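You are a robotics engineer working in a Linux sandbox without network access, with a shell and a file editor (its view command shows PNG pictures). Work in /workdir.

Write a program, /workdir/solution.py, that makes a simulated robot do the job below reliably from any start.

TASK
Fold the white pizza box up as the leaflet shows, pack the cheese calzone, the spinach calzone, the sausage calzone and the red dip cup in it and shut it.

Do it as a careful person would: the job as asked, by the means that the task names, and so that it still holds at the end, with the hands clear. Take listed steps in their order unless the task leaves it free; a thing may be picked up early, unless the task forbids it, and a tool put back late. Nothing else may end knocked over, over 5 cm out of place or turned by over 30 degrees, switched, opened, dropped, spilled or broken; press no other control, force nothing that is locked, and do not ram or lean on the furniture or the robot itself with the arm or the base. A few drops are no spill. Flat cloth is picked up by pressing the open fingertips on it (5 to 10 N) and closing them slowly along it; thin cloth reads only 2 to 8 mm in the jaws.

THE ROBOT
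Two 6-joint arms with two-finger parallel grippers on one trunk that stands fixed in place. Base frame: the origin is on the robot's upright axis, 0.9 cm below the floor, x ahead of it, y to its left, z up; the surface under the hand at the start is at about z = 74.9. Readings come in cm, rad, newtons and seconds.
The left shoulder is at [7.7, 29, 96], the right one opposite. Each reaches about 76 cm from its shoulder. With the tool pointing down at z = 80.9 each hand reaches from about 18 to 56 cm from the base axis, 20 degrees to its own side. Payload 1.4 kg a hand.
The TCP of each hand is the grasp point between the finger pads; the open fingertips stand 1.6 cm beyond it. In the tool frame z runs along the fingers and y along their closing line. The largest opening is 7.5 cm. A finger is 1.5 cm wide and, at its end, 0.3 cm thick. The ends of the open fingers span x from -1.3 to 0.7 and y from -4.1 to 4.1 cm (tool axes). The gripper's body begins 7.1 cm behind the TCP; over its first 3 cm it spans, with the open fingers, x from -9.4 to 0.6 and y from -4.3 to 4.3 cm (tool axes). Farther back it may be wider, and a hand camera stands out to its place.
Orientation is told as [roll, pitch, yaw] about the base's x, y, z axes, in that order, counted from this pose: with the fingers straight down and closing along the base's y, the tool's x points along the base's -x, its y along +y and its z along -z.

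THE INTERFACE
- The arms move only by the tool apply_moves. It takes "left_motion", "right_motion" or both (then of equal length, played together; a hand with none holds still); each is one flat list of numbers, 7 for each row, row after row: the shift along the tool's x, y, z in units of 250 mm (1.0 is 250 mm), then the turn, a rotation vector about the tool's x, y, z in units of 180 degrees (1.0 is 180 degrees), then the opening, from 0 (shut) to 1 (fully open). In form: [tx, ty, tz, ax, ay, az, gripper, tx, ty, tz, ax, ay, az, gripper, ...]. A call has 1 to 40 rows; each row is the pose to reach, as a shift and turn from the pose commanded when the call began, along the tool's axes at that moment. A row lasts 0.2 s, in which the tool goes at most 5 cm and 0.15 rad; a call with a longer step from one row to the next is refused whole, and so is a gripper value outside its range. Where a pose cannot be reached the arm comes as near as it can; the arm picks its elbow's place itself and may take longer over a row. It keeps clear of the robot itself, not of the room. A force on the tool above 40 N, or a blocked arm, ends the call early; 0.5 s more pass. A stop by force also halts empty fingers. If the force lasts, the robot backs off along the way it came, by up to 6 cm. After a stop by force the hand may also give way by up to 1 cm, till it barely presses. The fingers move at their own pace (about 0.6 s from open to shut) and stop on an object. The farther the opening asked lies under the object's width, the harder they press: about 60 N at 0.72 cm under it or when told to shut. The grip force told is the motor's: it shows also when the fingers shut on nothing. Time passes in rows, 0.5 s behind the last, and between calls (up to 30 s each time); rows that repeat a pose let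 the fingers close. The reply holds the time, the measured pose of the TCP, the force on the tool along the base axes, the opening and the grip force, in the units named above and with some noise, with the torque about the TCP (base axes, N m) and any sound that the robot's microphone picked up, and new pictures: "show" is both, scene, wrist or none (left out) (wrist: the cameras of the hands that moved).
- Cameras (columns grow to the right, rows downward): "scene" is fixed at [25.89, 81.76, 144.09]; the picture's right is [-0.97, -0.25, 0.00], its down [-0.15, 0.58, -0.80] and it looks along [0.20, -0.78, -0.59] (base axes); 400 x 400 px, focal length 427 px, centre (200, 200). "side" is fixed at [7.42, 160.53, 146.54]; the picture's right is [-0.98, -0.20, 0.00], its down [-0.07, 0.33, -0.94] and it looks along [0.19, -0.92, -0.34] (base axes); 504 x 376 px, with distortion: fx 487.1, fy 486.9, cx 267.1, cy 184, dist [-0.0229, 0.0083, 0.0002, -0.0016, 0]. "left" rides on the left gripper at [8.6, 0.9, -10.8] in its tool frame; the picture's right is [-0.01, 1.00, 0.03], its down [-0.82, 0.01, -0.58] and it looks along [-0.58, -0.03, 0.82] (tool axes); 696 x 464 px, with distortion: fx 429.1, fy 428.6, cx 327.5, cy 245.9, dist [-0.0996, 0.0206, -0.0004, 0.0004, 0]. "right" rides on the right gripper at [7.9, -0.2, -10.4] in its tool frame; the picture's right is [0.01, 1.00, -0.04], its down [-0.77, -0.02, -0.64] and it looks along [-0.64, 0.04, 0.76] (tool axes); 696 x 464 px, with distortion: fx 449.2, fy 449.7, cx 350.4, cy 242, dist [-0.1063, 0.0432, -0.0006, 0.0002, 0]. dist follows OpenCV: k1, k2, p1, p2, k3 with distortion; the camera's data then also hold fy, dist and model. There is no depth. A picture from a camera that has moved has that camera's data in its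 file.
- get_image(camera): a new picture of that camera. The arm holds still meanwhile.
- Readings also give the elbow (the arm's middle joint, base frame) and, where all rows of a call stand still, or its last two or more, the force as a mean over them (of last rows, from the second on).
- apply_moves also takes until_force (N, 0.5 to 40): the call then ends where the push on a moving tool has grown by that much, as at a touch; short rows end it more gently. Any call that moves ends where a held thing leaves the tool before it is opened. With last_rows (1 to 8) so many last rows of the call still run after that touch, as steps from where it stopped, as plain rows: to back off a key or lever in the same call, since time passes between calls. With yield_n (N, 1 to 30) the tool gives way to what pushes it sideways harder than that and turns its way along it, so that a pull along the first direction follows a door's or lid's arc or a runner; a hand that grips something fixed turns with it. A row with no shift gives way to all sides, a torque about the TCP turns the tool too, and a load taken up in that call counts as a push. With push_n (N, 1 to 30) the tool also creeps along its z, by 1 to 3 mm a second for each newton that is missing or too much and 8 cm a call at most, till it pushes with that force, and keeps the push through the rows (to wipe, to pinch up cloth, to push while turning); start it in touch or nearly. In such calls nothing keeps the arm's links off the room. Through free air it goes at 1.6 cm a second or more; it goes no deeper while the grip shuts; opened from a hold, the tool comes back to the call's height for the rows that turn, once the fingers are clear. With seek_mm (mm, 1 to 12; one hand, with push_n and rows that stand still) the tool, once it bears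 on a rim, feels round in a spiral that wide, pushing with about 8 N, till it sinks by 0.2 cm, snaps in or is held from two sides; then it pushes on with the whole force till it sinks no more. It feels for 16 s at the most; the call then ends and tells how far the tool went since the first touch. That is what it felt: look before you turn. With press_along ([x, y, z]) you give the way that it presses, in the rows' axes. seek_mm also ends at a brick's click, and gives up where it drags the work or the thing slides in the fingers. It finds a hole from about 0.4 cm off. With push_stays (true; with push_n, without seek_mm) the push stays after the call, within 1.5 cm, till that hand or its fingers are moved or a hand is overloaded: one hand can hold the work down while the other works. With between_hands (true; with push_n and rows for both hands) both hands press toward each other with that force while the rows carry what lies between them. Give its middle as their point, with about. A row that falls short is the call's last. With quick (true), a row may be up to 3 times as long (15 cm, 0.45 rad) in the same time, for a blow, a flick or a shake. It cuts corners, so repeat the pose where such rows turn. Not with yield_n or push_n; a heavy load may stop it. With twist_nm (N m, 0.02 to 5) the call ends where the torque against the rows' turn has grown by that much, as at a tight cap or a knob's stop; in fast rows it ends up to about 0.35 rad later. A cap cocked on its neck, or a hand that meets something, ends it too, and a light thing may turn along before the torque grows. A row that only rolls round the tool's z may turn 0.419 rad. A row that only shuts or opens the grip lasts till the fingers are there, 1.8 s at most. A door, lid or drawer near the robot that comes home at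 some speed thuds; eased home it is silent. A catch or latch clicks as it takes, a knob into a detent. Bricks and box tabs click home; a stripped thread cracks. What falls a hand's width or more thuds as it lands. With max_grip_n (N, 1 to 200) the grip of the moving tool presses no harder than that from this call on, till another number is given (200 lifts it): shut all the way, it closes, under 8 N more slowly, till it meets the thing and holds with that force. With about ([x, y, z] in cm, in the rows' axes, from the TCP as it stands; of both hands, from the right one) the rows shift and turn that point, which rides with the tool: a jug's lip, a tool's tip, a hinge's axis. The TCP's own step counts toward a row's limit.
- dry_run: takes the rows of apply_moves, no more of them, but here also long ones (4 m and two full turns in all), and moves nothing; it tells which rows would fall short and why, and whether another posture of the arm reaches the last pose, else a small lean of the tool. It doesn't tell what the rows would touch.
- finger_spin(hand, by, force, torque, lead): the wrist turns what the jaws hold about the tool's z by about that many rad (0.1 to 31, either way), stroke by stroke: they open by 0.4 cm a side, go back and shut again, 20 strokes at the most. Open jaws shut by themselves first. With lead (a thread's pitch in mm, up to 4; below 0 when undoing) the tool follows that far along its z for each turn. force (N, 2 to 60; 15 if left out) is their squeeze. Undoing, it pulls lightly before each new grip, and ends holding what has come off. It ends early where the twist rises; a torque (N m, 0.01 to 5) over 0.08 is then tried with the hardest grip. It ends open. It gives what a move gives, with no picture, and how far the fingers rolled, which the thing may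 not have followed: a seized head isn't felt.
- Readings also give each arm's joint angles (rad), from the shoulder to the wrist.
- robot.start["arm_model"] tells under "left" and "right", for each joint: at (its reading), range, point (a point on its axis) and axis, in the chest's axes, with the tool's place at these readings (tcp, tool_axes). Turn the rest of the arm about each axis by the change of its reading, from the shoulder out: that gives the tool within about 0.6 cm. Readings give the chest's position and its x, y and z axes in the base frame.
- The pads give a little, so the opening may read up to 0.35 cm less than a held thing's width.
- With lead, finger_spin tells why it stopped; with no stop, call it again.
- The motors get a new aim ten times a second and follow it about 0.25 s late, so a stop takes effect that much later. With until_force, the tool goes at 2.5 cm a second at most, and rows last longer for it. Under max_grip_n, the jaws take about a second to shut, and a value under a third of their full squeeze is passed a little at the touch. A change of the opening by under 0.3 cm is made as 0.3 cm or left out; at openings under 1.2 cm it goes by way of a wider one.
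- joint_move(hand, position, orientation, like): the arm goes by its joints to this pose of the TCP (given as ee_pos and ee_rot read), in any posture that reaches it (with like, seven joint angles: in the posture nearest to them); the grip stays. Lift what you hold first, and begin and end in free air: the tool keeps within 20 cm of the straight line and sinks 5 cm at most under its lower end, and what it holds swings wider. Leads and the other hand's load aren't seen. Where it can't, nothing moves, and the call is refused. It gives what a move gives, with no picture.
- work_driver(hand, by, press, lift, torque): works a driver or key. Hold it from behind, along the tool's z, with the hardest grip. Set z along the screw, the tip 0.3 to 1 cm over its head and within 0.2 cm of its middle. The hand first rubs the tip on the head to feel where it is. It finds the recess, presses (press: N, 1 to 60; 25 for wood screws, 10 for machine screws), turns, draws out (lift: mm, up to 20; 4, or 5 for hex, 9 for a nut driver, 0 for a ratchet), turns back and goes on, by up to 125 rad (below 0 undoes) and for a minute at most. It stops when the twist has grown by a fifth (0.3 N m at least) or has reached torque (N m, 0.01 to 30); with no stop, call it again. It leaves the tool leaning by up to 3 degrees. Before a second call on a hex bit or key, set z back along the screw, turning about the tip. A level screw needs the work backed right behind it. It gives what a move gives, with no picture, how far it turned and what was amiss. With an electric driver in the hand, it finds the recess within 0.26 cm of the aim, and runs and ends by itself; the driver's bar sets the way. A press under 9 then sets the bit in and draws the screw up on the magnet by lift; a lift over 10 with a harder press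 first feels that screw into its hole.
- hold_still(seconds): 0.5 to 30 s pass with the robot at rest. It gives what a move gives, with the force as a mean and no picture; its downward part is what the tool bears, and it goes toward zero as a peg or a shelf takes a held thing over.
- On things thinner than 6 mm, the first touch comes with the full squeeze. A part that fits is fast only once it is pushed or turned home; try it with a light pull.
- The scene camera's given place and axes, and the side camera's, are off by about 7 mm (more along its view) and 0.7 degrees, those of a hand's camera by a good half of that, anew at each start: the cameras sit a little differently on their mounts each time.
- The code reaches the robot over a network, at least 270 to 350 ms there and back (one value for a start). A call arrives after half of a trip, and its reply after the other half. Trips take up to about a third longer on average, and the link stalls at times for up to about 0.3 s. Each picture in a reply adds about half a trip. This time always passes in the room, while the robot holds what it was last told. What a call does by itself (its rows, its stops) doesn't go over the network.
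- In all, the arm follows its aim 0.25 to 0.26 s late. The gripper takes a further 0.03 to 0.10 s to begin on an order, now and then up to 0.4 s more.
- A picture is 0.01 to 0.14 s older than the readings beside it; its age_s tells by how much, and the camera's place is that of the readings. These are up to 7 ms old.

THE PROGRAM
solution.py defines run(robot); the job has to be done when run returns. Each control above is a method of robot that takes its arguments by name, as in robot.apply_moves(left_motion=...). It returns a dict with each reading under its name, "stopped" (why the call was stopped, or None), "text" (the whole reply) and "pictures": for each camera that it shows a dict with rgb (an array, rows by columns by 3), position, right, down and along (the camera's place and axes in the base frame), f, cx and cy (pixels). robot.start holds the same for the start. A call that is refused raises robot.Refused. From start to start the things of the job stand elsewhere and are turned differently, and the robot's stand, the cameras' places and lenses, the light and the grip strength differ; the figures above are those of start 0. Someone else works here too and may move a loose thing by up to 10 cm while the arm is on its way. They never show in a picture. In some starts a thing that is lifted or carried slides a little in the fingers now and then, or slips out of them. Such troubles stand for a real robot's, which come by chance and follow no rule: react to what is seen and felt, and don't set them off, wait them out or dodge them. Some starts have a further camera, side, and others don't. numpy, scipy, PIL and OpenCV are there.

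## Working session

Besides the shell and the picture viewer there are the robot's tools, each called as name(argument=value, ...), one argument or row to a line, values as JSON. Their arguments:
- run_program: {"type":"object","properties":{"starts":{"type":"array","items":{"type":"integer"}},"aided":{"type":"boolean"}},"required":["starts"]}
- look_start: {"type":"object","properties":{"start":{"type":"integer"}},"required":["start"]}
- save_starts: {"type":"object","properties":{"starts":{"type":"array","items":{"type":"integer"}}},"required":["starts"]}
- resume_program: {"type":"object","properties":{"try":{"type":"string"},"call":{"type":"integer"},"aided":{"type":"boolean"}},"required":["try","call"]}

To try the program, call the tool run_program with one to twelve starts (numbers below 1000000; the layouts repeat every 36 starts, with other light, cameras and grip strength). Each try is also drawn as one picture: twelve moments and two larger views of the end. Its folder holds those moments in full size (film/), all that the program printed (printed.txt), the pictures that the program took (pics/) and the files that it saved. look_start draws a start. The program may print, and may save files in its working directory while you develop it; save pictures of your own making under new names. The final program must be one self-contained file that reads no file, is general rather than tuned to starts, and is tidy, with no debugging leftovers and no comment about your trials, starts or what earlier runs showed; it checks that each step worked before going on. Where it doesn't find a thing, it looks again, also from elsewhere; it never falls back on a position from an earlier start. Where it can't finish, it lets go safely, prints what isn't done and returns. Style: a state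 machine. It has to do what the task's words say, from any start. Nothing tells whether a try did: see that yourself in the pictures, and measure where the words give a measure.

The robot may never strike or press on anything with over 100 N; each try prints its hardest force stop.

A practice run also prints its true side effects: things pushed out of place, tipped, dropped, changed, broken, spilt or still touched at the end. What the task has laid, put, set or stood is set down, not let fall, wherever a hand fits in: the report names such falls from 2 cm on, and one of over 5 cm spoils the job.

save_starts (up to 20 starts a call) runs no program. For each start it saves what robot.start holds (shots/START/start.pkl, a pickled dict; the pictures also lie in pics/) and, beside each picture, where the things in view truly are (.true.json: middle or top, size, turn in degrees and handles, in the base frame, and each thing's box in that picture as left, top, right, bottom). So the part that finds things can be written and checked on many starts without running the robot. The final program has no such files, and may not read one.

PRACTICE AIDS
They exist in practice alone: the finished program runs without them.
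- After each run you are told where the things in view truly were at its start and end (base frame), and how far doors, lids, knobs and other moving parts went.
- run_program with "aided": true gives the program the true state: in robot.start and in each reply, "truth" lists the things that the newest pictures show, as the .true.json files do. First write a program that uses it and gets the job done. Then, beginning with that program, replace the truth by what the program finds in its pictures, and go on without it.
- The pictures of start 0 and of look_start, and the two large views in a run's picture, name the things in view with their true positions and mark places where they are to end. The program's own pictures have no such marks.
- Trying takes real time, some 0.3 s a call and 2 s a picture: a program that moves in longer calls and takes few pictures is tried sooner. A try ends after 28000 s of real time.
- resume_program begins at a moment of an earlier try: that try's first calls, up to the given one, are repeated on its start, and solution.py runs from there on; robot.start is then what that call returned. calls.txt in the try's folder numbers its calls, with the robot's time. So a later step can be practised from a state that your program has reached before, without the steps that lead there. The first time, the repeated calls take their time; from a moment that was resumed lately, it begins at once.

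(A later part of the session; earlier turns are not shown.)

```bash
cd /workdir && ./ln 093_start407 'Carry|RECOVER' 170; python3 tools/lg.py 093_start407 484 491 sausage side+ side- front | cut -c1-170;  ./ln 093_start429 'Carry|RECOVER' 170; python3 tools/lg.py 093_start429 499 505 sausage spinach cheese| cut -c1-190; ./ln 093_start415 '^\[(6|7|8)' 170
```

```text
== 093_start407
[490] 477 Carry calzone [29. 58.] l(0,0,0,0,0,4) v0.90 to [2.7 5.7]180 w4.89 d[-0. -0. -0.] seen [ 14.4 -32.2] 0.2 true [ -2.7 -29.5   0.8] 0
[502] RECOVER [42.1 23.6 74.4] 177 ([43.4, 23.2, 74.3], 176.0) inland 21.1 ca[47. 54.] ca[ 56. -20.] ca[40. 29.] cu[ 34. -21.]
[520] 502 Carry calzone [47. 54.] l(0,0,-5,0,0,1) v0.87 to [-3. -5.]180 w4.89 d[-0.  0. -0.] seen [-3.3 -4.6] 0.5 true [-2.8 -5.   2.3] 17
[540] 520 Carry cup [ 34. -21.] l(260,0,-40,0,0,20) v0.84 to [-5.2  5.8]-120 w5.45 d[ 0.   0.1 -0.1] seen [-5.9  5.7] 0.2 true [-5.4  6.   1.4] 0
[560] 540 Carry calzone [ 56. -20.] r(0,0,-20,0,0,9) v0.62 to [ 0. 21.]-90 w4.89 d[ 0.  -0.  -0.1] seen [-0.2 21.1] 0.3 true [-0.  21.3  1.1] 0
[576] 560 Carry calzone [41.  2.] l(180,0,0,0,0,1) v1.00 to [2.7 5.7]-0 w4.89 d[0.1 0.  0.1] seen [2.3 5.8] 0.3 true [2.8 5.9 1.1] 0
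484 l settle<pick 14.4,-32.3,0.5 F -1,-0,3 w7.5 g0 box 0.0,0.0 -0  15.3,-31.7,0.8/-27/0 89 89 90 
485 l line<touch_down 14.5,-32.3,-0.0 F 1,0,6 w7.49 g0 box 0.0,0.0 -0  15.3,-31.7,0.8/-27/0 89 89 90 
486 l bear<touch_down 14.5,-32.2,-0.1 F 0,-0,9 w7.49 g0 box 0.0,0.0 -0  15.3,-31.7,0.8/-27/0 89 89 90 
487 l line<pick 14.4,-32.3,0.2 F -1,-1,3 w7.5 g0 box 0.0,0.0 -0  15.3,-31.7,0.8/-27/0 89 89 90 
488 l pick<carry 14.5,-32.4,0.3 F -1,-0,0 w4.89 g3 box 0.0,0.0 -0  15.3,-32.0,0.8/-26/0 89 89 90 
489 l line<pick 14.7,-32.1,3.0 F 1,-1,-3 w4.89 g2 box 0.0,0.0 -0  15.5,-31.8,3.5/-26/0 89 89 90 
490 l go<bring 2.5,1.5,5.4 F 0,0,0 w2.04 g0 box 0.0,0.0 -0  2.1,-4.6,1.1/-7/0 89 89 90 stopped in row 17 (left hand): the held thing left the tool; the comma
491 r bear<release 11.3,68.6,21.5 F -4,2,2 w7.48 g0 box 0.0,0.0 -0  2.1,-4.6,1.1/-7/0 89 89 90 
== 093_start429
[332] RECOVER [37.  15.6 73.7] 177 ([37.5, 15.1, 73.7], 177.0) inland 9.1 ca[73. 28.] ca[57. 51.] ca[ 21. -38.] cu[ 39. -44.]
[487] 470 Carry cup [ 39. -44.] r(20,0,-15,0,0,31) v0.91 to [5.2 5.8]-150 w5.47 d[0.1 0.  0.2] seen [4.6 5.1] 0.2 true [5.1 5.1 1.4] 0
[504] 487 Carry calzone [57. 51.] l(180,-7,-35,0,0,3) v0.63 to [ 5.4 -2.6]-90 w4.71 d[ 0.  -0.   0.2] seen [-12.9 -36.7] 1.4 true [-28.6 -13.9   0.8] 0
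[517] RECOVER [42.9 15.  73.8] 178 ([43.0, 14.7, 73.7], 178.0) inland 14.3 ca[73. 28.] ca[ 21. -38.] ca[38. 17.] cu[38.  8.]
[533] 517 Carry cup [38.  8.] l(40,0,0,0,0,1) v0.99 to [-5.2 -5.1]30 w5.28 d[ 0.  0. -0.] seen [-5.1 -5.4] 0.2 true [-5.3 -5.4  1.4] 0
[561] 544 Carry calzone [56. 33.] l(0,0,-25,0,0,3) v0.72 to [-5.4  3.8]90 w4.71 d[-0.1 -0.  -0. ] seen [-5.3  4.2] 0.3 true [-5.2  3.1  1.1] 0
[592] 571 Carry calzone [ 30. -54.] r(180,7,-15,0,0,1) v0.60 to [2.7 5.7]-0 w4.83 d[-0.  -0.   0.1] seen [2.  5.7] 0.4 true [2.6 6.1 1.1] 0
[667] RECOVER [43.3 13.8 73.8] 179 ([43.5, 13.5, 73.7], 179.0) inland 15.4 ca[40.  9.] ca[48. 11.] ca[38. 18.] cu[48. 20.] flap=88(78) be+=90(98)
499 l line<pick -13.0,-36.6,0.7 F -0,-0,2 w7.49 g0 box 0.0,0.0 -0  19.7,53.7,0.8/55/0 -13.2,-35.5,0.8/163/0 -28.6,-13.9,0.8/-65/0 
500 l pick<carry -13.0,-36.7,0.8 F -4,-2,0 w4.71 g5 box 0.0,0.0 -0  19.7,53.7,0.8/55/0 -13.4,-36.2,0.8/164/0 -28.6,-13.9,0.8/-65/0 
501 l line<pick -12.7,-36.6,3.3 F -0,-0,-3 w4.71 g5 box 0.0,0.0 -0  19.7,53.7,0.8/55/0 -13.2,-36.0,3.3/164/1 -28.6,-13.9,0.8/-65/0 
502 l go<bring 5.3,-2.2,7.4 F -1,-1,0 w4.71 g5 box 0.0,0.0 -0  19.7,53.7,0.8/55/0 4.9,-2.5,7.7/88/1 -28.6,-13.9,0.8/-65/0 
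503 l line<put 5.6,-2.2,6.8 F -0,-1,1 w4.71 g6 box 0.0,0.0 -0  19.7,53.7,0.8/55/0 5.2,-2.5,7.0/88/1 -28.6,-13.9,0.8/-65/0 
504 l line<put 5.8,-2.1,1.9 F -1,0,0 w4.22 g5 box 0.0,0.0 -0  19.7,53.7,0.8/55/0 5.8,-2.2,2.2/84/28 -28.6,-13.9,0.8/-65/0 stopped in row 9 (left hand): the held thing left the tool; the comm
505 r bear<release 13.2,59.6,21.8 F -3,1,2 w7.49 g0 box 0.0,0.0 -0  19.7,53.7,0.8/55/0 5.8,-2.2,2.2/84/28 -28.6,-13.9,0.8/-65/0 
== 093_start415
[60] 39 Sweep s+ r(-40,1,0,-20) l(-6,-4,30,270,270) v0.63 m-0.7 sw88/1 sw155/2 ^8 s+=8(9) be+=0(0) | 47.4 9.2 174 e0.4,0.2,1
[78] 60 Sweep s+ l(20,-1,3,-20) r(-6,8,42,90,180) v0.59 m0.1 sw87/2 sw153/2 ^9 s+=9(9) be+=0(0) | 47.4 9.4 174 e0.2,0.1,1
[607] 586 Carry calzone [ 64. -42.] r(0,-14,-45,0,0,7) v-0.02 to [ 0. 21.]-150 w5.12 d[-0.2  0.  -0.1] seen [-0.2 20.7] 0.2 true [-0.3 21.1  1.2] 0
[612]   hover calzone  shown 0.73 off 0.10 score 0.85
[624] 607 Carry calzone [46.  3.] l(0,0,-10,0,0,3) v0.79 to [-5.4  3.8]90 w4.83 d[-0.1  0.   0.1] seen [-5.7  3. ] 0.6 true [-5.2  2.8  1.2] 0
[630]   hover cup  shown 1.00 off 0.29 score 0.73
[633] 624 Carry cup [42. 31.] l(300,0,-5,0,0,6) v0.28 to [ 5.2 -5.1]180 seen [ 5.5 -5.6] 0.2 true [ 5.6 -5.7  1.5] 0
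[633] FAULT PACK left arm: stopped in row 2 (left hand): the force on the tool passed its limit at 42 N (the readings are from 
[645] RECOVER [48.  24.1 75.3] 176 ([48.0, 24.1, 74.9], 176.0) inland 14.9 ca[52. 29.] ca[53. 21.] ca[66. 49.] cu[44. 30.]
[650]   hover calzone  shown 0.80 off 0.98 score 0.90
[655] 645 Rake spi [66. 49.] l(200,17,1.5,42,210,120) v1.53 true [66. 48.] 109.0 [50. 42.] 121.0
[660]   hover calzone  shown 0.78 off 0.29 score 0.91
[675] 655 Carry calzone [50. 42.] l(0,-7,0,0,0,0) v0.79 to [2.7 5.7]180 w4.74 d[-0.1  0.   0.1] seen [2.8 5.7] 0.6 true [2.8 5.7 1.2] 0
[678] READY [48.  24.1 75.3] 176 ([48.0, 24.1, 74.9], 176.0) inland 14.9 ca[51. 29.] ca[53. 21.] ca[45. 18.] cu[43. 31.]
[682]   hover cup  shown 1.00 off 0.21 score 0.76
[698] 678 Carry cup [43. 31.] l(300,0,0,0,0,6) v0.21 to [ 5.2 -5.1]180 w5.37 d[-0.   0.   0.2] seen [ 5.2 -5.3] 0.4 true [ 5.2 -5.3  1.5] 0
[701] READY [48.3 24.4 75.3] 175 ([48.3, 24.3, 74.9], 175.0) inland 15.2 ca[51. 29.] ca[53. 21.] ca[45. 18.] cu[43. 30.]
[711] 701 Move s+ l(0,-1,0,1)  v1.00 ^89 s+=89(89) be+=95(94) | 42.0 7.4 177 e0.0,-0.2,1
[726]   MISREAD w-=87(97)
[726] 711 LiftLid lid r(1,29,1,-20,0) l(-20,1) v0.65 ^6 back=6(9) lid=-4(0) flap=73(70) w+=90(95) w-=87(97) be+=95(95) be-=90(91) | 41.9 7.2 177 e0.2,-0.0,1
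[762] 726 ShutLid lid r(10,-1,0,11.5) l(0,1) v0.91 ^0 back=4(0) lid=-4(0) flap=58(62) w+=90(92) w-=87(85) be+=95(96) be-=90(90) | 42.0 7.1 178 e0.1,-0.1,0
[779]   MISREAD w-=87(74)
[779] 762 LiftLid lid r(1,26,1,-20,10) l(0,1) v0.46 ^7 back=7(0) lid=-3(0) flap=58(60) w+=90(88) w-=87(74) be+=95(97) be-=90(92) | 41.8 6.8 178 e0.3,0.2,0
[796]   MISREAD w-=87(74)
[796] 779 LiftLid lid r(1,29,1,0,0) l(10,1) v0.37 ^7 back=7(0) lid=-3(0) flap=58(59) w+=89(88) w-=87(74) be+=95(98) be-=90(92) | 41.9 6.8 178 e0.2,0.1,0
[814]   MISREAD back=8(0) w-=87(69)
[814] 796 LiftLid lid r(1,26,1,0,10) l(10,1) v0.27 ^7 back=8(0) lid=-3(0) flap=58(55) w+=90(89) w-=87(69) be+=95(94) be-=90(90) | 41.9 7.1 178 e0.3,-0.1,0
[822]   disagrees right 35
[823]   disagrees right 43
[865]   MISREAD flap=88(55) be+=90(101) w-=88(67) be-=90(100)
[865] 814 ShutLid lid r(0,-1,0,10) l(-10,1) v0.85 ^94 back=90(88) lid=92(93) flap=88(55) w+=90(89) w-=88(67) be+=90(101) be-=90(100) | 42.3 6.9 178 e0.0,-0.2,-0
[869]   MISREAD flap=88(55) be+=90(-30) w-=88(67) be-=90(100)
[870] CHECK [42.1  7.  75.2] 178 ([42.3, 6.7, 74.9], 178.0) inland 7.3 ca[45. 13.] ca[47.  4.] ca[39.  2.] cu[37. 12.] back=90(89) lid=92(93) flap=88(55) be+=90(-30) w-=8
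[870] END CHECK faults 1 cpu 291
```

```bash
cd /workdir && python3 tools/lg.py 093_start415 727 750 back lid flap | cut -c1-120 | head -24; python3 tools/lg.py 093_start415 815 832 back lid flap | cut -c1-120; ./ln 093_start415 'Carry cup' 170;  python3 tools/lg.py 093_start415 628 634 red cheese sausage | cut -c1-190; ./ln 09 'LiftLid' 100 | grep -v == | cut -d' ' -f5-10 | tr '\n' ';'
```

```text
727 r go<park 12.2,52.0,20.2 F 4,-3,-2 w7.46 g0 box 0.0,0.0 -0  6 -4 73 
728 l go<approach 1.6,0.1,7.1 F 6,-2,-0 w0.0 g36 box 0.0,0.0 -0  6 -4 73 
729 l line<hold 1.3,0.3,3.7 F -0,0,2 w0.0 g36 box 0.0,0.0 -0  6 -4 73 
730 l settle<hold 1.1,0.1,3.6 F -0,0,2 w0.0 g36 box 0.0,0.0 -0  6 -4 73 
731 l line<press 1.2,0.1,0.1 F -0,1,3 w0.0 g36 box 0.0,0.0 -0  6 -4 73 
732 l bear<press 1.2,-0.1,-0.1 F -0,1,15 w0.0 g35 box 0.0,0.0 -0  6 -4 73 
733 r go<approach -0.3,37.0,7.7 F 4,-1,0 w0.0 g35 box 0.0,0.0 -0  6 -4 73 
734 r line<get_under -0.9,37.2,1.3 F 0,0,3 w0.0 g35 box 0.0,0.0 -0  6 -4 44 
735 r settle<get_under -0.8,37.2,0.9 F -0,0,3 w0.0 g35 box 0.0,0.0 -0  6 -4 40 
736 r line<get_under -0.6,34.5,0.6 F -4,3,-2 w0.0 g35 box 0.0,0.0 -0  6 -4 51 
737 r line<follow -0.5,7.9,19.1 F 5,3,-1 w0.0 g35 box 0.0,0.0 -0  3 -4 51 
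738 l line<rise 1.4,-2.6,8.4 F 1,0,-3 w0.0 g35 box 0.0,0.0 -0  3 -4 51 
739 l go<work 0.4,-15.0,7.3 F -1,-1,2 w0.0 g35 box 0.0,0.0 -0  3 -4 51 
740 l line<work 0.5,-11.2,3.9 F -5,-2,-2 w0.0 g35 box 0.0,0.0 -0  3 -4 51 
742 r line<follow -0.6,1.0,11.3 F 5,5,-1 w0.0 g36 box 0.0,0.0 -0  3 -4 51 
743 l line<feel_wall 0.4,-10.7,3.9 F -5,-2,-2 w0.0 g36 box -0.0,0.2 -0  4 -4 51 
744 l line<tuck 0.9,-14.5,7.3 F 0,1,-3 w0.0 g35 box -0.0,0.2 -0  4 -4 51 
745 l settle<tuck 0.8,-14.5,7.5 F 1,1,-3 w0.0 g36 box -0.0,0.2 -0  4 -4 51 
747 r line<follow -0.7,0.1,8.9 F 6,5,-1 w0.0 g35 box -0.0,0.2 -0  4 -4 51 
748 l line<tuck 0.6,-7.4,8.2 F -6,-2,-1 w0.0 g36 box -0.0,0.2 -0  4 -4 51 
749 r line<follow -0.1,0.8,6.4 F 4,5,0 w0.0 g35 box -0.0,0.2 -0  4 -4 51 
750 l line<tuck 0.8,-14.5,6.6 F 5,2,1 w0.0 g36 box -0.0,0.2 -0  4 -4 51 
815 r go<park 12.9,51.6,20.2 F 4,-3,-2 w7.5 g0 box 0.0,0.0 -0  8 -3 58 
816 l go<approach 0.7,-0.3,7.0 F 5,-3,-1 w0.0 g40 box 0.0,0.0 -0  8 -3 58 
817 l line<hold 0.6,-0.1,3.7 F -2,-1,1 w0.0 g40 box 0.0,0.0 -0  8 -3 58 
818 l settle<hold 0.7,-0.4,3.5 F -5,3,-1 w0.0 g40 box 0.0,0.0 -0  8 -3 58 
819 l settle<hold 0.6,-0.4,3.7 F -4,2,-1 w0.0 g39 box 0.0,0.0 -0  8 -3 58 
820 l line<press 0.8,-0.5,0.1 F 1,-0,3 w0.0 g39 box 0.0,0.0 -0  8 -3 58 
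821 l bear<press 0.9,-0.6,-0.1 F -1,1,15 w0.0 g39 box 0.0,0.0 -0  8 -3 58 
822 r go<approach 0.5,39.7,7.0 F 4,-1,1 w0.0 g36 box 0.0,0.0 -0  8 -3 58 
824 r line<get_under 0.9,39.6,2.2 F 0,1,1 w0.0 g35 box 0.0,0.0 -0  8 -3 58 
825 r line<touch_down 0.8,39.6,-0.1 F 0,1,4 w0.0 g36 box 0.0,0.0 -0  8 -3 58 
826 r bear<touch_down 0.7,39.7,-0.2 F -1,1,4 w0.0 g36 box 0.0,0.0 -0  8 -3 58 
827 r line<nudge 0.8,39.7,0.1 F -3,2,-1 w0.0 g36 box 0.0,0.0 -0  8 -3 58 
828 r line<get_under 0.4,37.0,-0.0 F -4,5,-2 w0.0 g36 box 0.0,0.0 -0  8 -3 58 
829 r line<follow 0.8,8.5,17.5 F 7,3,-0 w0.0 g35 box 0.0,-0.1 1  8 10 68 
830 l line<rise 2.7,-3.5,8.1 F 0,0,-3 w0.0 g39 box 0.0,-0.1 1  8 10 68 
831 l go<work -0.7,-14.9,7.6 F -0,-0,1 w0.0 g39 box 0.0,-0.1 1  90 10 68 
832 l line<work -0.7,-11.3,4.0 F -5,-2,-1 w0.0 g39 box 0.0,-0.1 1  90 10 68 
== 093_start415
[567] 544 Carry cup [ 67. -30.] r(340,0,-40,0,0,9) v0.50 to [ 0. 21.]-90 w5.47 d[ 0. -0.  0.] seen [ 0.2 21. ] 0.2 true [ 0.  21.1  1.5] 0
[586] 567 Carry cup [46.  3.] l(20,0,-10,0,0,4) v0.96 to [ 5.2 -5.1]120 w5.36 d[-0.1 -0.  -0.1] seen [ 5.6 -5.6] 0.8 true [ 5.7 -5.7  1.5] 0
[633] 624 Carry cup [42. 31.] l(300,0,-5,0,0,6) v0.28 to [ 5.2 -5.1]180 seen [ 5.5 -5.6] 0.2 true [ 5.6 -5.7  1.5] 0
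[698] 678 Carry cup [43. 31.] l(300,0,0,0,0,6) v0.21 to [ 5.2 -5.1]180 w5.37 d[-0.   0.   0.2] seen [ 5.2 -5.3] 0.4 true [ 5.2 -5.3  1.5] 0
628 l settle<carry 6.3,-6.6,5.0 F 4,-4,18 w7.46 g0 box -0.1,-0.0 -0  5.6,-5.7,1.5/-35/0 -2.5,-5.2,1.2/175/0 -5.2,2.9,1.2/-94/0 
629 l settle<carry 6.3,-6.6,5.0 F 4,-3,22 w7.46 g0 box -0.1,-0.0 -0  5.6,-5.7,1.5/-35/0 -2.5,-5.2,1.2/175/0 -5.2,2.9,1.2/-94/0 
631 l line<pick 6.6,-6.6,4.4 F 2,-3,35 w7.46 g0 box -0.1,-0.0 -0  5.6,-5.7,1.5/-35/0 -2.5,-5.2,1.2/175/0 -5.2,2.9,1.2/-94/0 
632 l settle<pick 6.7,-6.6,4.3 F 1,-4,39 w7.46 g0 box -0.1,-0.0 -0  5.6,-5.7,1.5/-35/0 -2.5,-5.2,1.2/175/0 -5.2,2.9,1.2/-94/0 
633 l settle<pick 6.3,-6.8,5.2 F -1,1,9 w7.46 g0 box -0.1,-0.0 -0  5.6,-5.7,1.5/-35/0 -2.5,-5.2,1.2/175/0 -5.2,2.9,1.2/-94/0 stopped in row 2 (left hand): the force on the tool passed its li
634 r bear<release 15.4,69.5,20.9 F -3,2,2 w7.5 g0 box 0.0,0.0 -0  5.6,-5.7,1.5/-35/0 -2.5,-5.2,1.2/175/0 -5.2,2.9,1.2/-94/0 
r(1,29,1,-20,0) l(-20,1) v0.65 ^7 back=6(3) lid=-4(0);r(1,29,1,-20,0) l(-30,1) v0.65 ^7 back=6(0) lid=-4(0);r(1,26,1,-20,0) l(-20,1) v0.43 ^7 back=7(0) lid=-4(0);r(1,29,1,-20,0) l(-20,1) v0.63 ^11 back=5(0) lid=-0(0);r(1,26,1,-20,0) l(-10,1) v0.43 ^9 back=6(6) lid=-0(0);r(1,29,1,-20,0) l(-20,1) v0.65 ^7 back=6(4) lid=-3(0);r(1,29,1,-20,0) l(-20,1) v0.65 ^6 back=6(5) lid=-4(0);r(1,29,1,-20,0) l(-20,1) v0.65 ^7 back=6(4) lid=-4(0);r(1,26,1,-20,0) l(-10,1) v0.59 ^7 back=6(5) lid=-4(0);r(1,29,1,-20,0) l(-20,1) v0.63 ^6 back=6(4) lid=-4(0);r(1,29,1,-20,0) l(-20,1) v0.65 ^47 back=-0(7) lid=12(0);r(1,29,1,-20,0) l(-20,1) v0.65 ^6 back=6(5) lid=-4(0);r(1,29,1,-20,0) l(-20,1) v0.65 ^6 back=6(3) lid=-3(0);r(1,29,1,-20,0) l(-20,1) v0.65 ^7 back=6(4) lid=-4(0);r(1,26,1,-20,0) l(-10,1) v0.59 ^7 back=6(0) lid=-4(0);r(1,29,1,-20,10) l(0,1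) v0.57 ^6 back=8(6) lid=-3(0);l(-1,29,1,-20,0) r(20,-1) v0.65 ^7 back=6(0) lid=-4(0);l(-1,29,1,-20,10) r(-20,-1) v0.50 ^6 back=8(6) lid=-3(0);r(1,29,1,-20,0) l(-30,1) v0.64 ^6 back=6(4) lid=-4(0);r(1,26,1,-20,0) l(-10,1) v0.55 ^8 back=6(3) lid=-4(0);r(1,29,1,-20,0) l(-20,1) v0.65 ^7 back=6(2) lid=-4(0);r(1,29,1,-20,0) l(-20,1) v0.65 ^7 back=6(3) lid=-4(0);r(1,29,1,-20,0) l(-20,1) v0.65 ^7 back=6(3) lid=-4(0);r(1,29,1,-20,0) l(-20,1) v0.64 ^8 back=5(3) lid=-4(0);r(1,26,1,-20,0) l(-30,1) v0.59 ^7 back=5(3) lid=-4(0);r(1,26,1,-20,0) l(-30,1) v0.31 ^7 back=6(3) lid=-4(0);r(1,29,1,-20,0) l(-20,1) v0.65 ^7 back=6(3) lid=-4(0);r(1,29,1,-20,0) l(-20,1) v0.65 ^8 back=6(6) lid=-4(0);r(1,26,1,-20,0) l(-30,1) v0.59 ^7 back=6(6) lid=-4(0);r(1,29,1,-20,0) l(-20,1) v0.65 ^6 back=6(2) lid=-4(0);r(1,29,1,-20,10) l(-30,1) v0.25 ^6 back=8(6) lid=-3(0);r(1,29,1,-20,0) l(-20,1) v0.65 ^6 back=6(0) lid=-4(0);r(1,26,1,-20,10) l(0,1) v0.43 ^7 back=8(5) lid=-3(0);r(1,29,1,-20,0) l(-20,1) v0.65 ^6 back=6(9) lid=-4(0);r(1,26,1,-20,10) l(0,1) v0.46 ^7 back=7(0) lid=-3(0);r(1,29,1,0,0) l(10,1) v0.37 ^7 back=7(0) lid=-3(0);r(1,26,1,0,10) l(10,1) v0.27 ^7 back=8(0) lid=-3(0);r(1,29,1,-20,0) l(-20,1) v0.65 ^6 back=6(0) lid=-4(0);r(1,26,1,-20,10) l(0,1) v0.60 ^6 back=8(5) lid=-3(0);r(1,29,1,-20,0) l(-20,1) v0.65 ^7 back=6(3) lid=-3(0);
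```

```bash
cd /workdir && ls && wc dev/*.py && cat dev/lid.py
```

```text
__pycache__
blob
cases
dev
ln
lp
mk
mockall
old
pics
runs
shots
solution.py
start0
tmp
tools
   276   1693  13823 dev/arm.py
     1      4 300316 dev/blob.py
   111    710   4777 dev/box.py
    62    436   3159 dev/cam.py
   182    940   8060 dev/cell.py
   164   1214   9710 dev/dev.py
   384   2653  19897 dev/folds.py
    18    106    614 dev/head.py
   285   1497  12805 dev/job.py
   176    878   5646 dev/kin.py
   198   1211   9537 dev/lid.py
   253   1784  13691 dev/pack.py
   332   2071  15509 dev/plan.py
   332   2387  17361 dev/see.py
    89    623   4147 dev/solid.py
   157   1144   8631 dev/things.py
    51    507   3680 dev/x1.py
    22    230   1561 dev/x2.py
     3     20    159 dev/x3.py
     9     46    392 dev/x4.py
    33    269   2349 dev/x5.py
    11     53    362 dev/x6.py
     9     66    576 dev/x7.py
     2      9     84 dev/x8.py
     5     21    269 dev/x9.py
  3165  20572 457115 total
def lid_slope(cell):
    """The direction in which the lid's far edge lies from the back crease."""
    return cell.ang["back"] + 0.79 * cell.ang["lid"]


def lid_shut(cell):
    """A lid that has been pressed home more than once is given the benefit of the measure's error."""
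    return cell.ang["back"] + cell.ang["lid"] > 180 - 1.5 * np.clip(len(cell.tried["ShutLid", "lid"]), 1, 3)


class LidStep(Step):
    """Work on the lid, while the other hand holds the base down between the food."""

    STATION = (40, 7, 178)

    def __init__(self, cell):
        super().__init__(cell, "lid")
        self.C = crease("back")
        food = moved(inv(cell.B), np.vstack([f.spheres(cell.table) for f in cell.food]))
        spots = np.array([[(x, y, CARD / 2, 0)] for x in np.arange(-6, 6.1, 0.5) for y in np.arange(-3, 1.1, 0.5)])
        self.spot = apply(inv(crease("front")), spots[gap_between(spots, food).argmax(), 0, :3])
        self.helps = Ways(itertools.product(range(-30, 31, 10), (1, -1)), lambda fore, flip: 0.005 * abs(fore),
                          self.helping, 0, family("back"), 0.2)

    def helping(self, fore, flip):
        return [crease("front") @ leaning(fore, flip, -18, self.spot + z * Z)[0] for z in (0, 7)]

    def hold(self, choice):
        self.approach(choice.arm, choice.poses[-1], 0)
        T = self.cell.B @ choice.poses[-2]
        choice.arm.line(above(T, 3.5))
        choice.arm.settle(0.3)
        press(choice.arm, T, 14)


class LiftLid(LidStep):
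    """Lifts the lid and the back wall by a wing, so that they stay high enough for a finger to get under them."""

    def __init__(self, cell):
        super().__init__(cell)
        self.ways = Ways(itertools.product((1, -1), (29, 26), (1, -1), (-20, 0), (0, 10, 20, 35)),
                         lambda wing, y, flip, first, last: 0.02 * (29 - y) + 0.004 * (first + 20) + 0.01 * (35 - last),
                         lambda *key: [above(self.pose(key, 0), 5)] + [self.pose(key, t) for t in (0, 0.5, 1)], 3.5, PANELS)

    def pose(self, key, share):
        name = "wing+" if key[0] > 0 else "wing-"
        place = apply(unfold({"back": share * (50 + key[4] / 2), name: 92})[name], (12.1 * key[0], key[1], 0))
        lean = np.interp(share, (0, 1), key[3:])
        return aim(place, (0, np.tan(lean * DEG), -1), (0, key[2], 0), np.array([0, 0, 0.8]))

    def work(self, arm, key, plan):
        cell = self.cell
        self.approach(arm, plan.work.poses[0], 3.5)
        arm.line(cell.B @ self.pose(key, 0), step=1)
        arm.settle(0.3)
        arm.jaws(0, 6, max_grip_n=8)
        if arm.width < 0.08:
            raise Fault("the wing is not between the fingers")
        for a, b in ((0, 1), (1, 0.5)):
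            arm.line([cell.B @ self.pose(key, t) for t in np.linspace(a, b, 10)[1:]], step=2.5, loose=True)
        arm.jaws(3.5, max_grip_n=200)
        arm.rise(0, -6 * arm.pose()[:3, 2])
        cell.ang["back"] = 16


class ShutLid(LidStep):
    """Swings the lid over with shut fingers, tucks its flap in with the other hand and presses it home.

    The hand's path is told by the lid's slope, the sum of the two creases' angles.
    """

    def __init__(self, cell):
        self.raised, self.bend = cell.ang["back"] > 30, min(cell.ang["lid"], 50)
        self.start = start = max(self.bend + 30, 60) if self.raised else lid_slope(cell) / 0.93
        self.lead = 7 if self.raised else 3
        super().__init__(cell)

        def poses(*key):
            return ([above(self.pose(key, start, self.lead), z) for z in (7, 0)]
                    + [self.pose(key, a) for a in (60, 100, 140, 183) if a > start])

        self.ways = Ways(itertools.product(range(-30, 31, 10), (1, -1), (-4, 0, 4), (13, 11.5, 10)),
                         lambda fore, flip, u, reach: 0.004 * abs(fore) + 0.02 * abs(u) + 0.03 * (13 - reach),
                         poses, 0, PANELS)

    def helping(self, fore, flip):
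        return ([self.tucking((fore, flip), *place) for place in ((2, 6), (-4, 7.5), (-0.5, 4))]
                + super().helping(fore, flip) * int(not self.raised))

    def tucking(self, key, depth, height):
        return crease("front") @ leaning(*key, -40, (-depth, 0, height))[0]

    def pose(self, key, angle, out=0.0):
        lean = np.interp(angle, (100, 180), (40, 15))
        if self.raised:
            # A lid that has been bent before would come down ahead of the back wall, so it is first pushed at its crease.
            back, reach = min(angle - self.bend, 94), np.interp(angle, (self.bend + 94, 150, 163), (1.5, 5, key[3]))
        else:
            # The fingers rub down the upright lid as they push it, which keeps the box from tipping.
            back, reach = min(0.8 * angle, 90), np.interp(angle, (70, 100, 150), (15.8, key[3] + 3, key[3]))
        P = bent(back) @ shift(5.3, 0, 0) @ bent(angle - back)
        p = apply(P, (reach, 0, -0.3))
        if angle < 95 - lean:
            edge, along = apply(P, (20.3, 0, -0.3)), bent(95 - lean)[:3, 0]
            p = edge - along * min(20.3 - reach, edge[2] / along[2] - np.clip(edge[2] - 1.5, 0, 1))
        return self.C @ leaning(key[0], key[1], -lean, p + (out, key[2], 0))[0]

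    def follow(self, arm, key, start, end, step=2.5, force=0.0):
        angles = np.linspace(start, end, int(abs(end - start) / 5) + 2)[1:]
        arm.accept()
        arm.line([self.cell.B @ self.pose(key, a) for a in angles], step, push=-force * Z)

    def hold(self, choice):
        if not self.raised:
            super().hold(choice)

    def work(self, arm, key, plan):
        cell, helper, grip = self.cell, arm.other, plan.help.key
        self.approach(arm, plan.work.poses[0], 0)
        self.get_under(arm, key)
        if not self.raised:
            self.follow(arm, key, self.start, 105)
            helper.rise(0, -9 * helper.pose()[:3, 2])
            cell.ang.update(back=80, lid=25)
        helper.go(cell.B @ plan.help.poses[1], 0)
        helper.line([cell.B @ self.tucking(grip, depth, 4) for depth in (-3.5, -0.5)], step=1)
        self.follow(arm, key, self.start if self.raised else 105, 150, 1.5)
        if arm.force @ (self.H @ bent(150))[:3, 2] < -8.5 and not self.raised:
            return self.give_way(arm, key, 22)
        self.feel_wall(helper, grip)
        cell.ang.update(back=90, lid=74)
        if not any(self.tuck(arm, key, grip, more) for more in (0, 0.5, -0.5)):
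            return self.give_way(arm, key, 44)
        for angle in (177, 180, 183):
            self.follow(arm, key, angle - 3, angle, 0.4, 4)
        # The creases set while the lid is held down.
        arm.bear(-13 * Z, rows=30)
        self.follow(arm, key, 180, 163)
        arm.rise(8)
        cell.box.loosen(1, 2)

    def review(self, arm):
        self.cell.inspect(overview(self.cell, (0, 1, 5), 42, 0.7 * X), self.changes)

    def give_way(self, arm, key, rest):
        """Lets the lid spring open again, as a wing or the flap has landed on a wall."""
        end = max(self.start, 50)
        self.follow(arm, key, 135, end)
        arm.line([self.cell.B @ above(self.pose(key, end, self.lead), z) for z in (0, 7)])
        self.cell.ang.update(back=48, lid=rest)

    def get_under(self, arm, key):
        """Brings the fingertips under the lid, along the table if that is low."""
        cell, out = self.cell, self.H[:3, 0]
        T = cell.B @ self.pose(key, self.start, self.lead)
        tip = apply(T, corner(T[:3, :3]))
        on_table = tip[2] < cell.table + 0.6 and cell.inland(tip) > 1
        arm.line(above(T, 2 * on_table))
        arm.settle(0.3)
        if on_table:
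            touch_down(arm, above(T, cell.table - tip[2]), TIP)
            arm.nudge(0.3 * Z)
        arm.line(shift(*-self.lead * out) @ arm.target(), 0.5)

    def feel_wall(self, helper, grip):
        """Finds out, by nudging the front wall, how far the box has slid under the push on its lid."""
        cell = self.cell
        helper.line(cell.B @ self.tucking(grip, 0.2, 4), step=0.3)
        slid = apply(inv(cell.B) @ helper.pose(), TIP) - apply(self.tucking(grip, -0.2, 4), TIP)
        cell.shift_box(cell.B @ shift(0, slid[1], 0))

    def felt_slope(self, arm):
        """The lid's slope as the fingers that rest on it tell it."""
        T = arm.pose()
        _, y, z = apply(inv(self.cell.B) @ T, corner(T[:3, :3]))
        return 180 - np.arctan2(z - 5.6, 10.66 - y) / DEG

    def tuck(self, arm, key, grip, more):
        """The other hand pushes the flap in over the front wall and goes down with it; tells whether it went in."""
        helper, B, before, stalls = arm.other, self.cell.B, 0, 0
        helper.line([B @ self.tucking(grip, *place) for place in ((-3, 4.5), (-4, 7.5))])
        helper.settle(0.3)
        self.follow(arm, key, 150, 163, 1.2)
        arm.settle(0.3, 2)
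        for _ in range(10):
            slope = self.felt_slope(arm)
            if slope > 171.5:
                break
            stalls = np.clip(stalls + (1 if slope < before + 1 else -1), 0, 4)
            depth, height = (np.interp(slope, (160, 170), ends) for ends in ((1.9, 1.1), (8.2, 5.8)))
            helper.line(B @ self.tucking(grip, depth + more + 0.2 * stalls, height), step=0.5, push=4 * B[:3, 1])
            self.follow(arm, key, slope, slope + 3, 0.4, 4 + 2.5 * stalls)
            before = slope
        tucked = self.felt_slope(arm) > 170
        if not tucked:
            self.follow(arm, key, 163, 152, 1)
        helper.line([B @ self.tucking(grip, depth, 6.6) for depth in (0, -4)])
        return tucked
```

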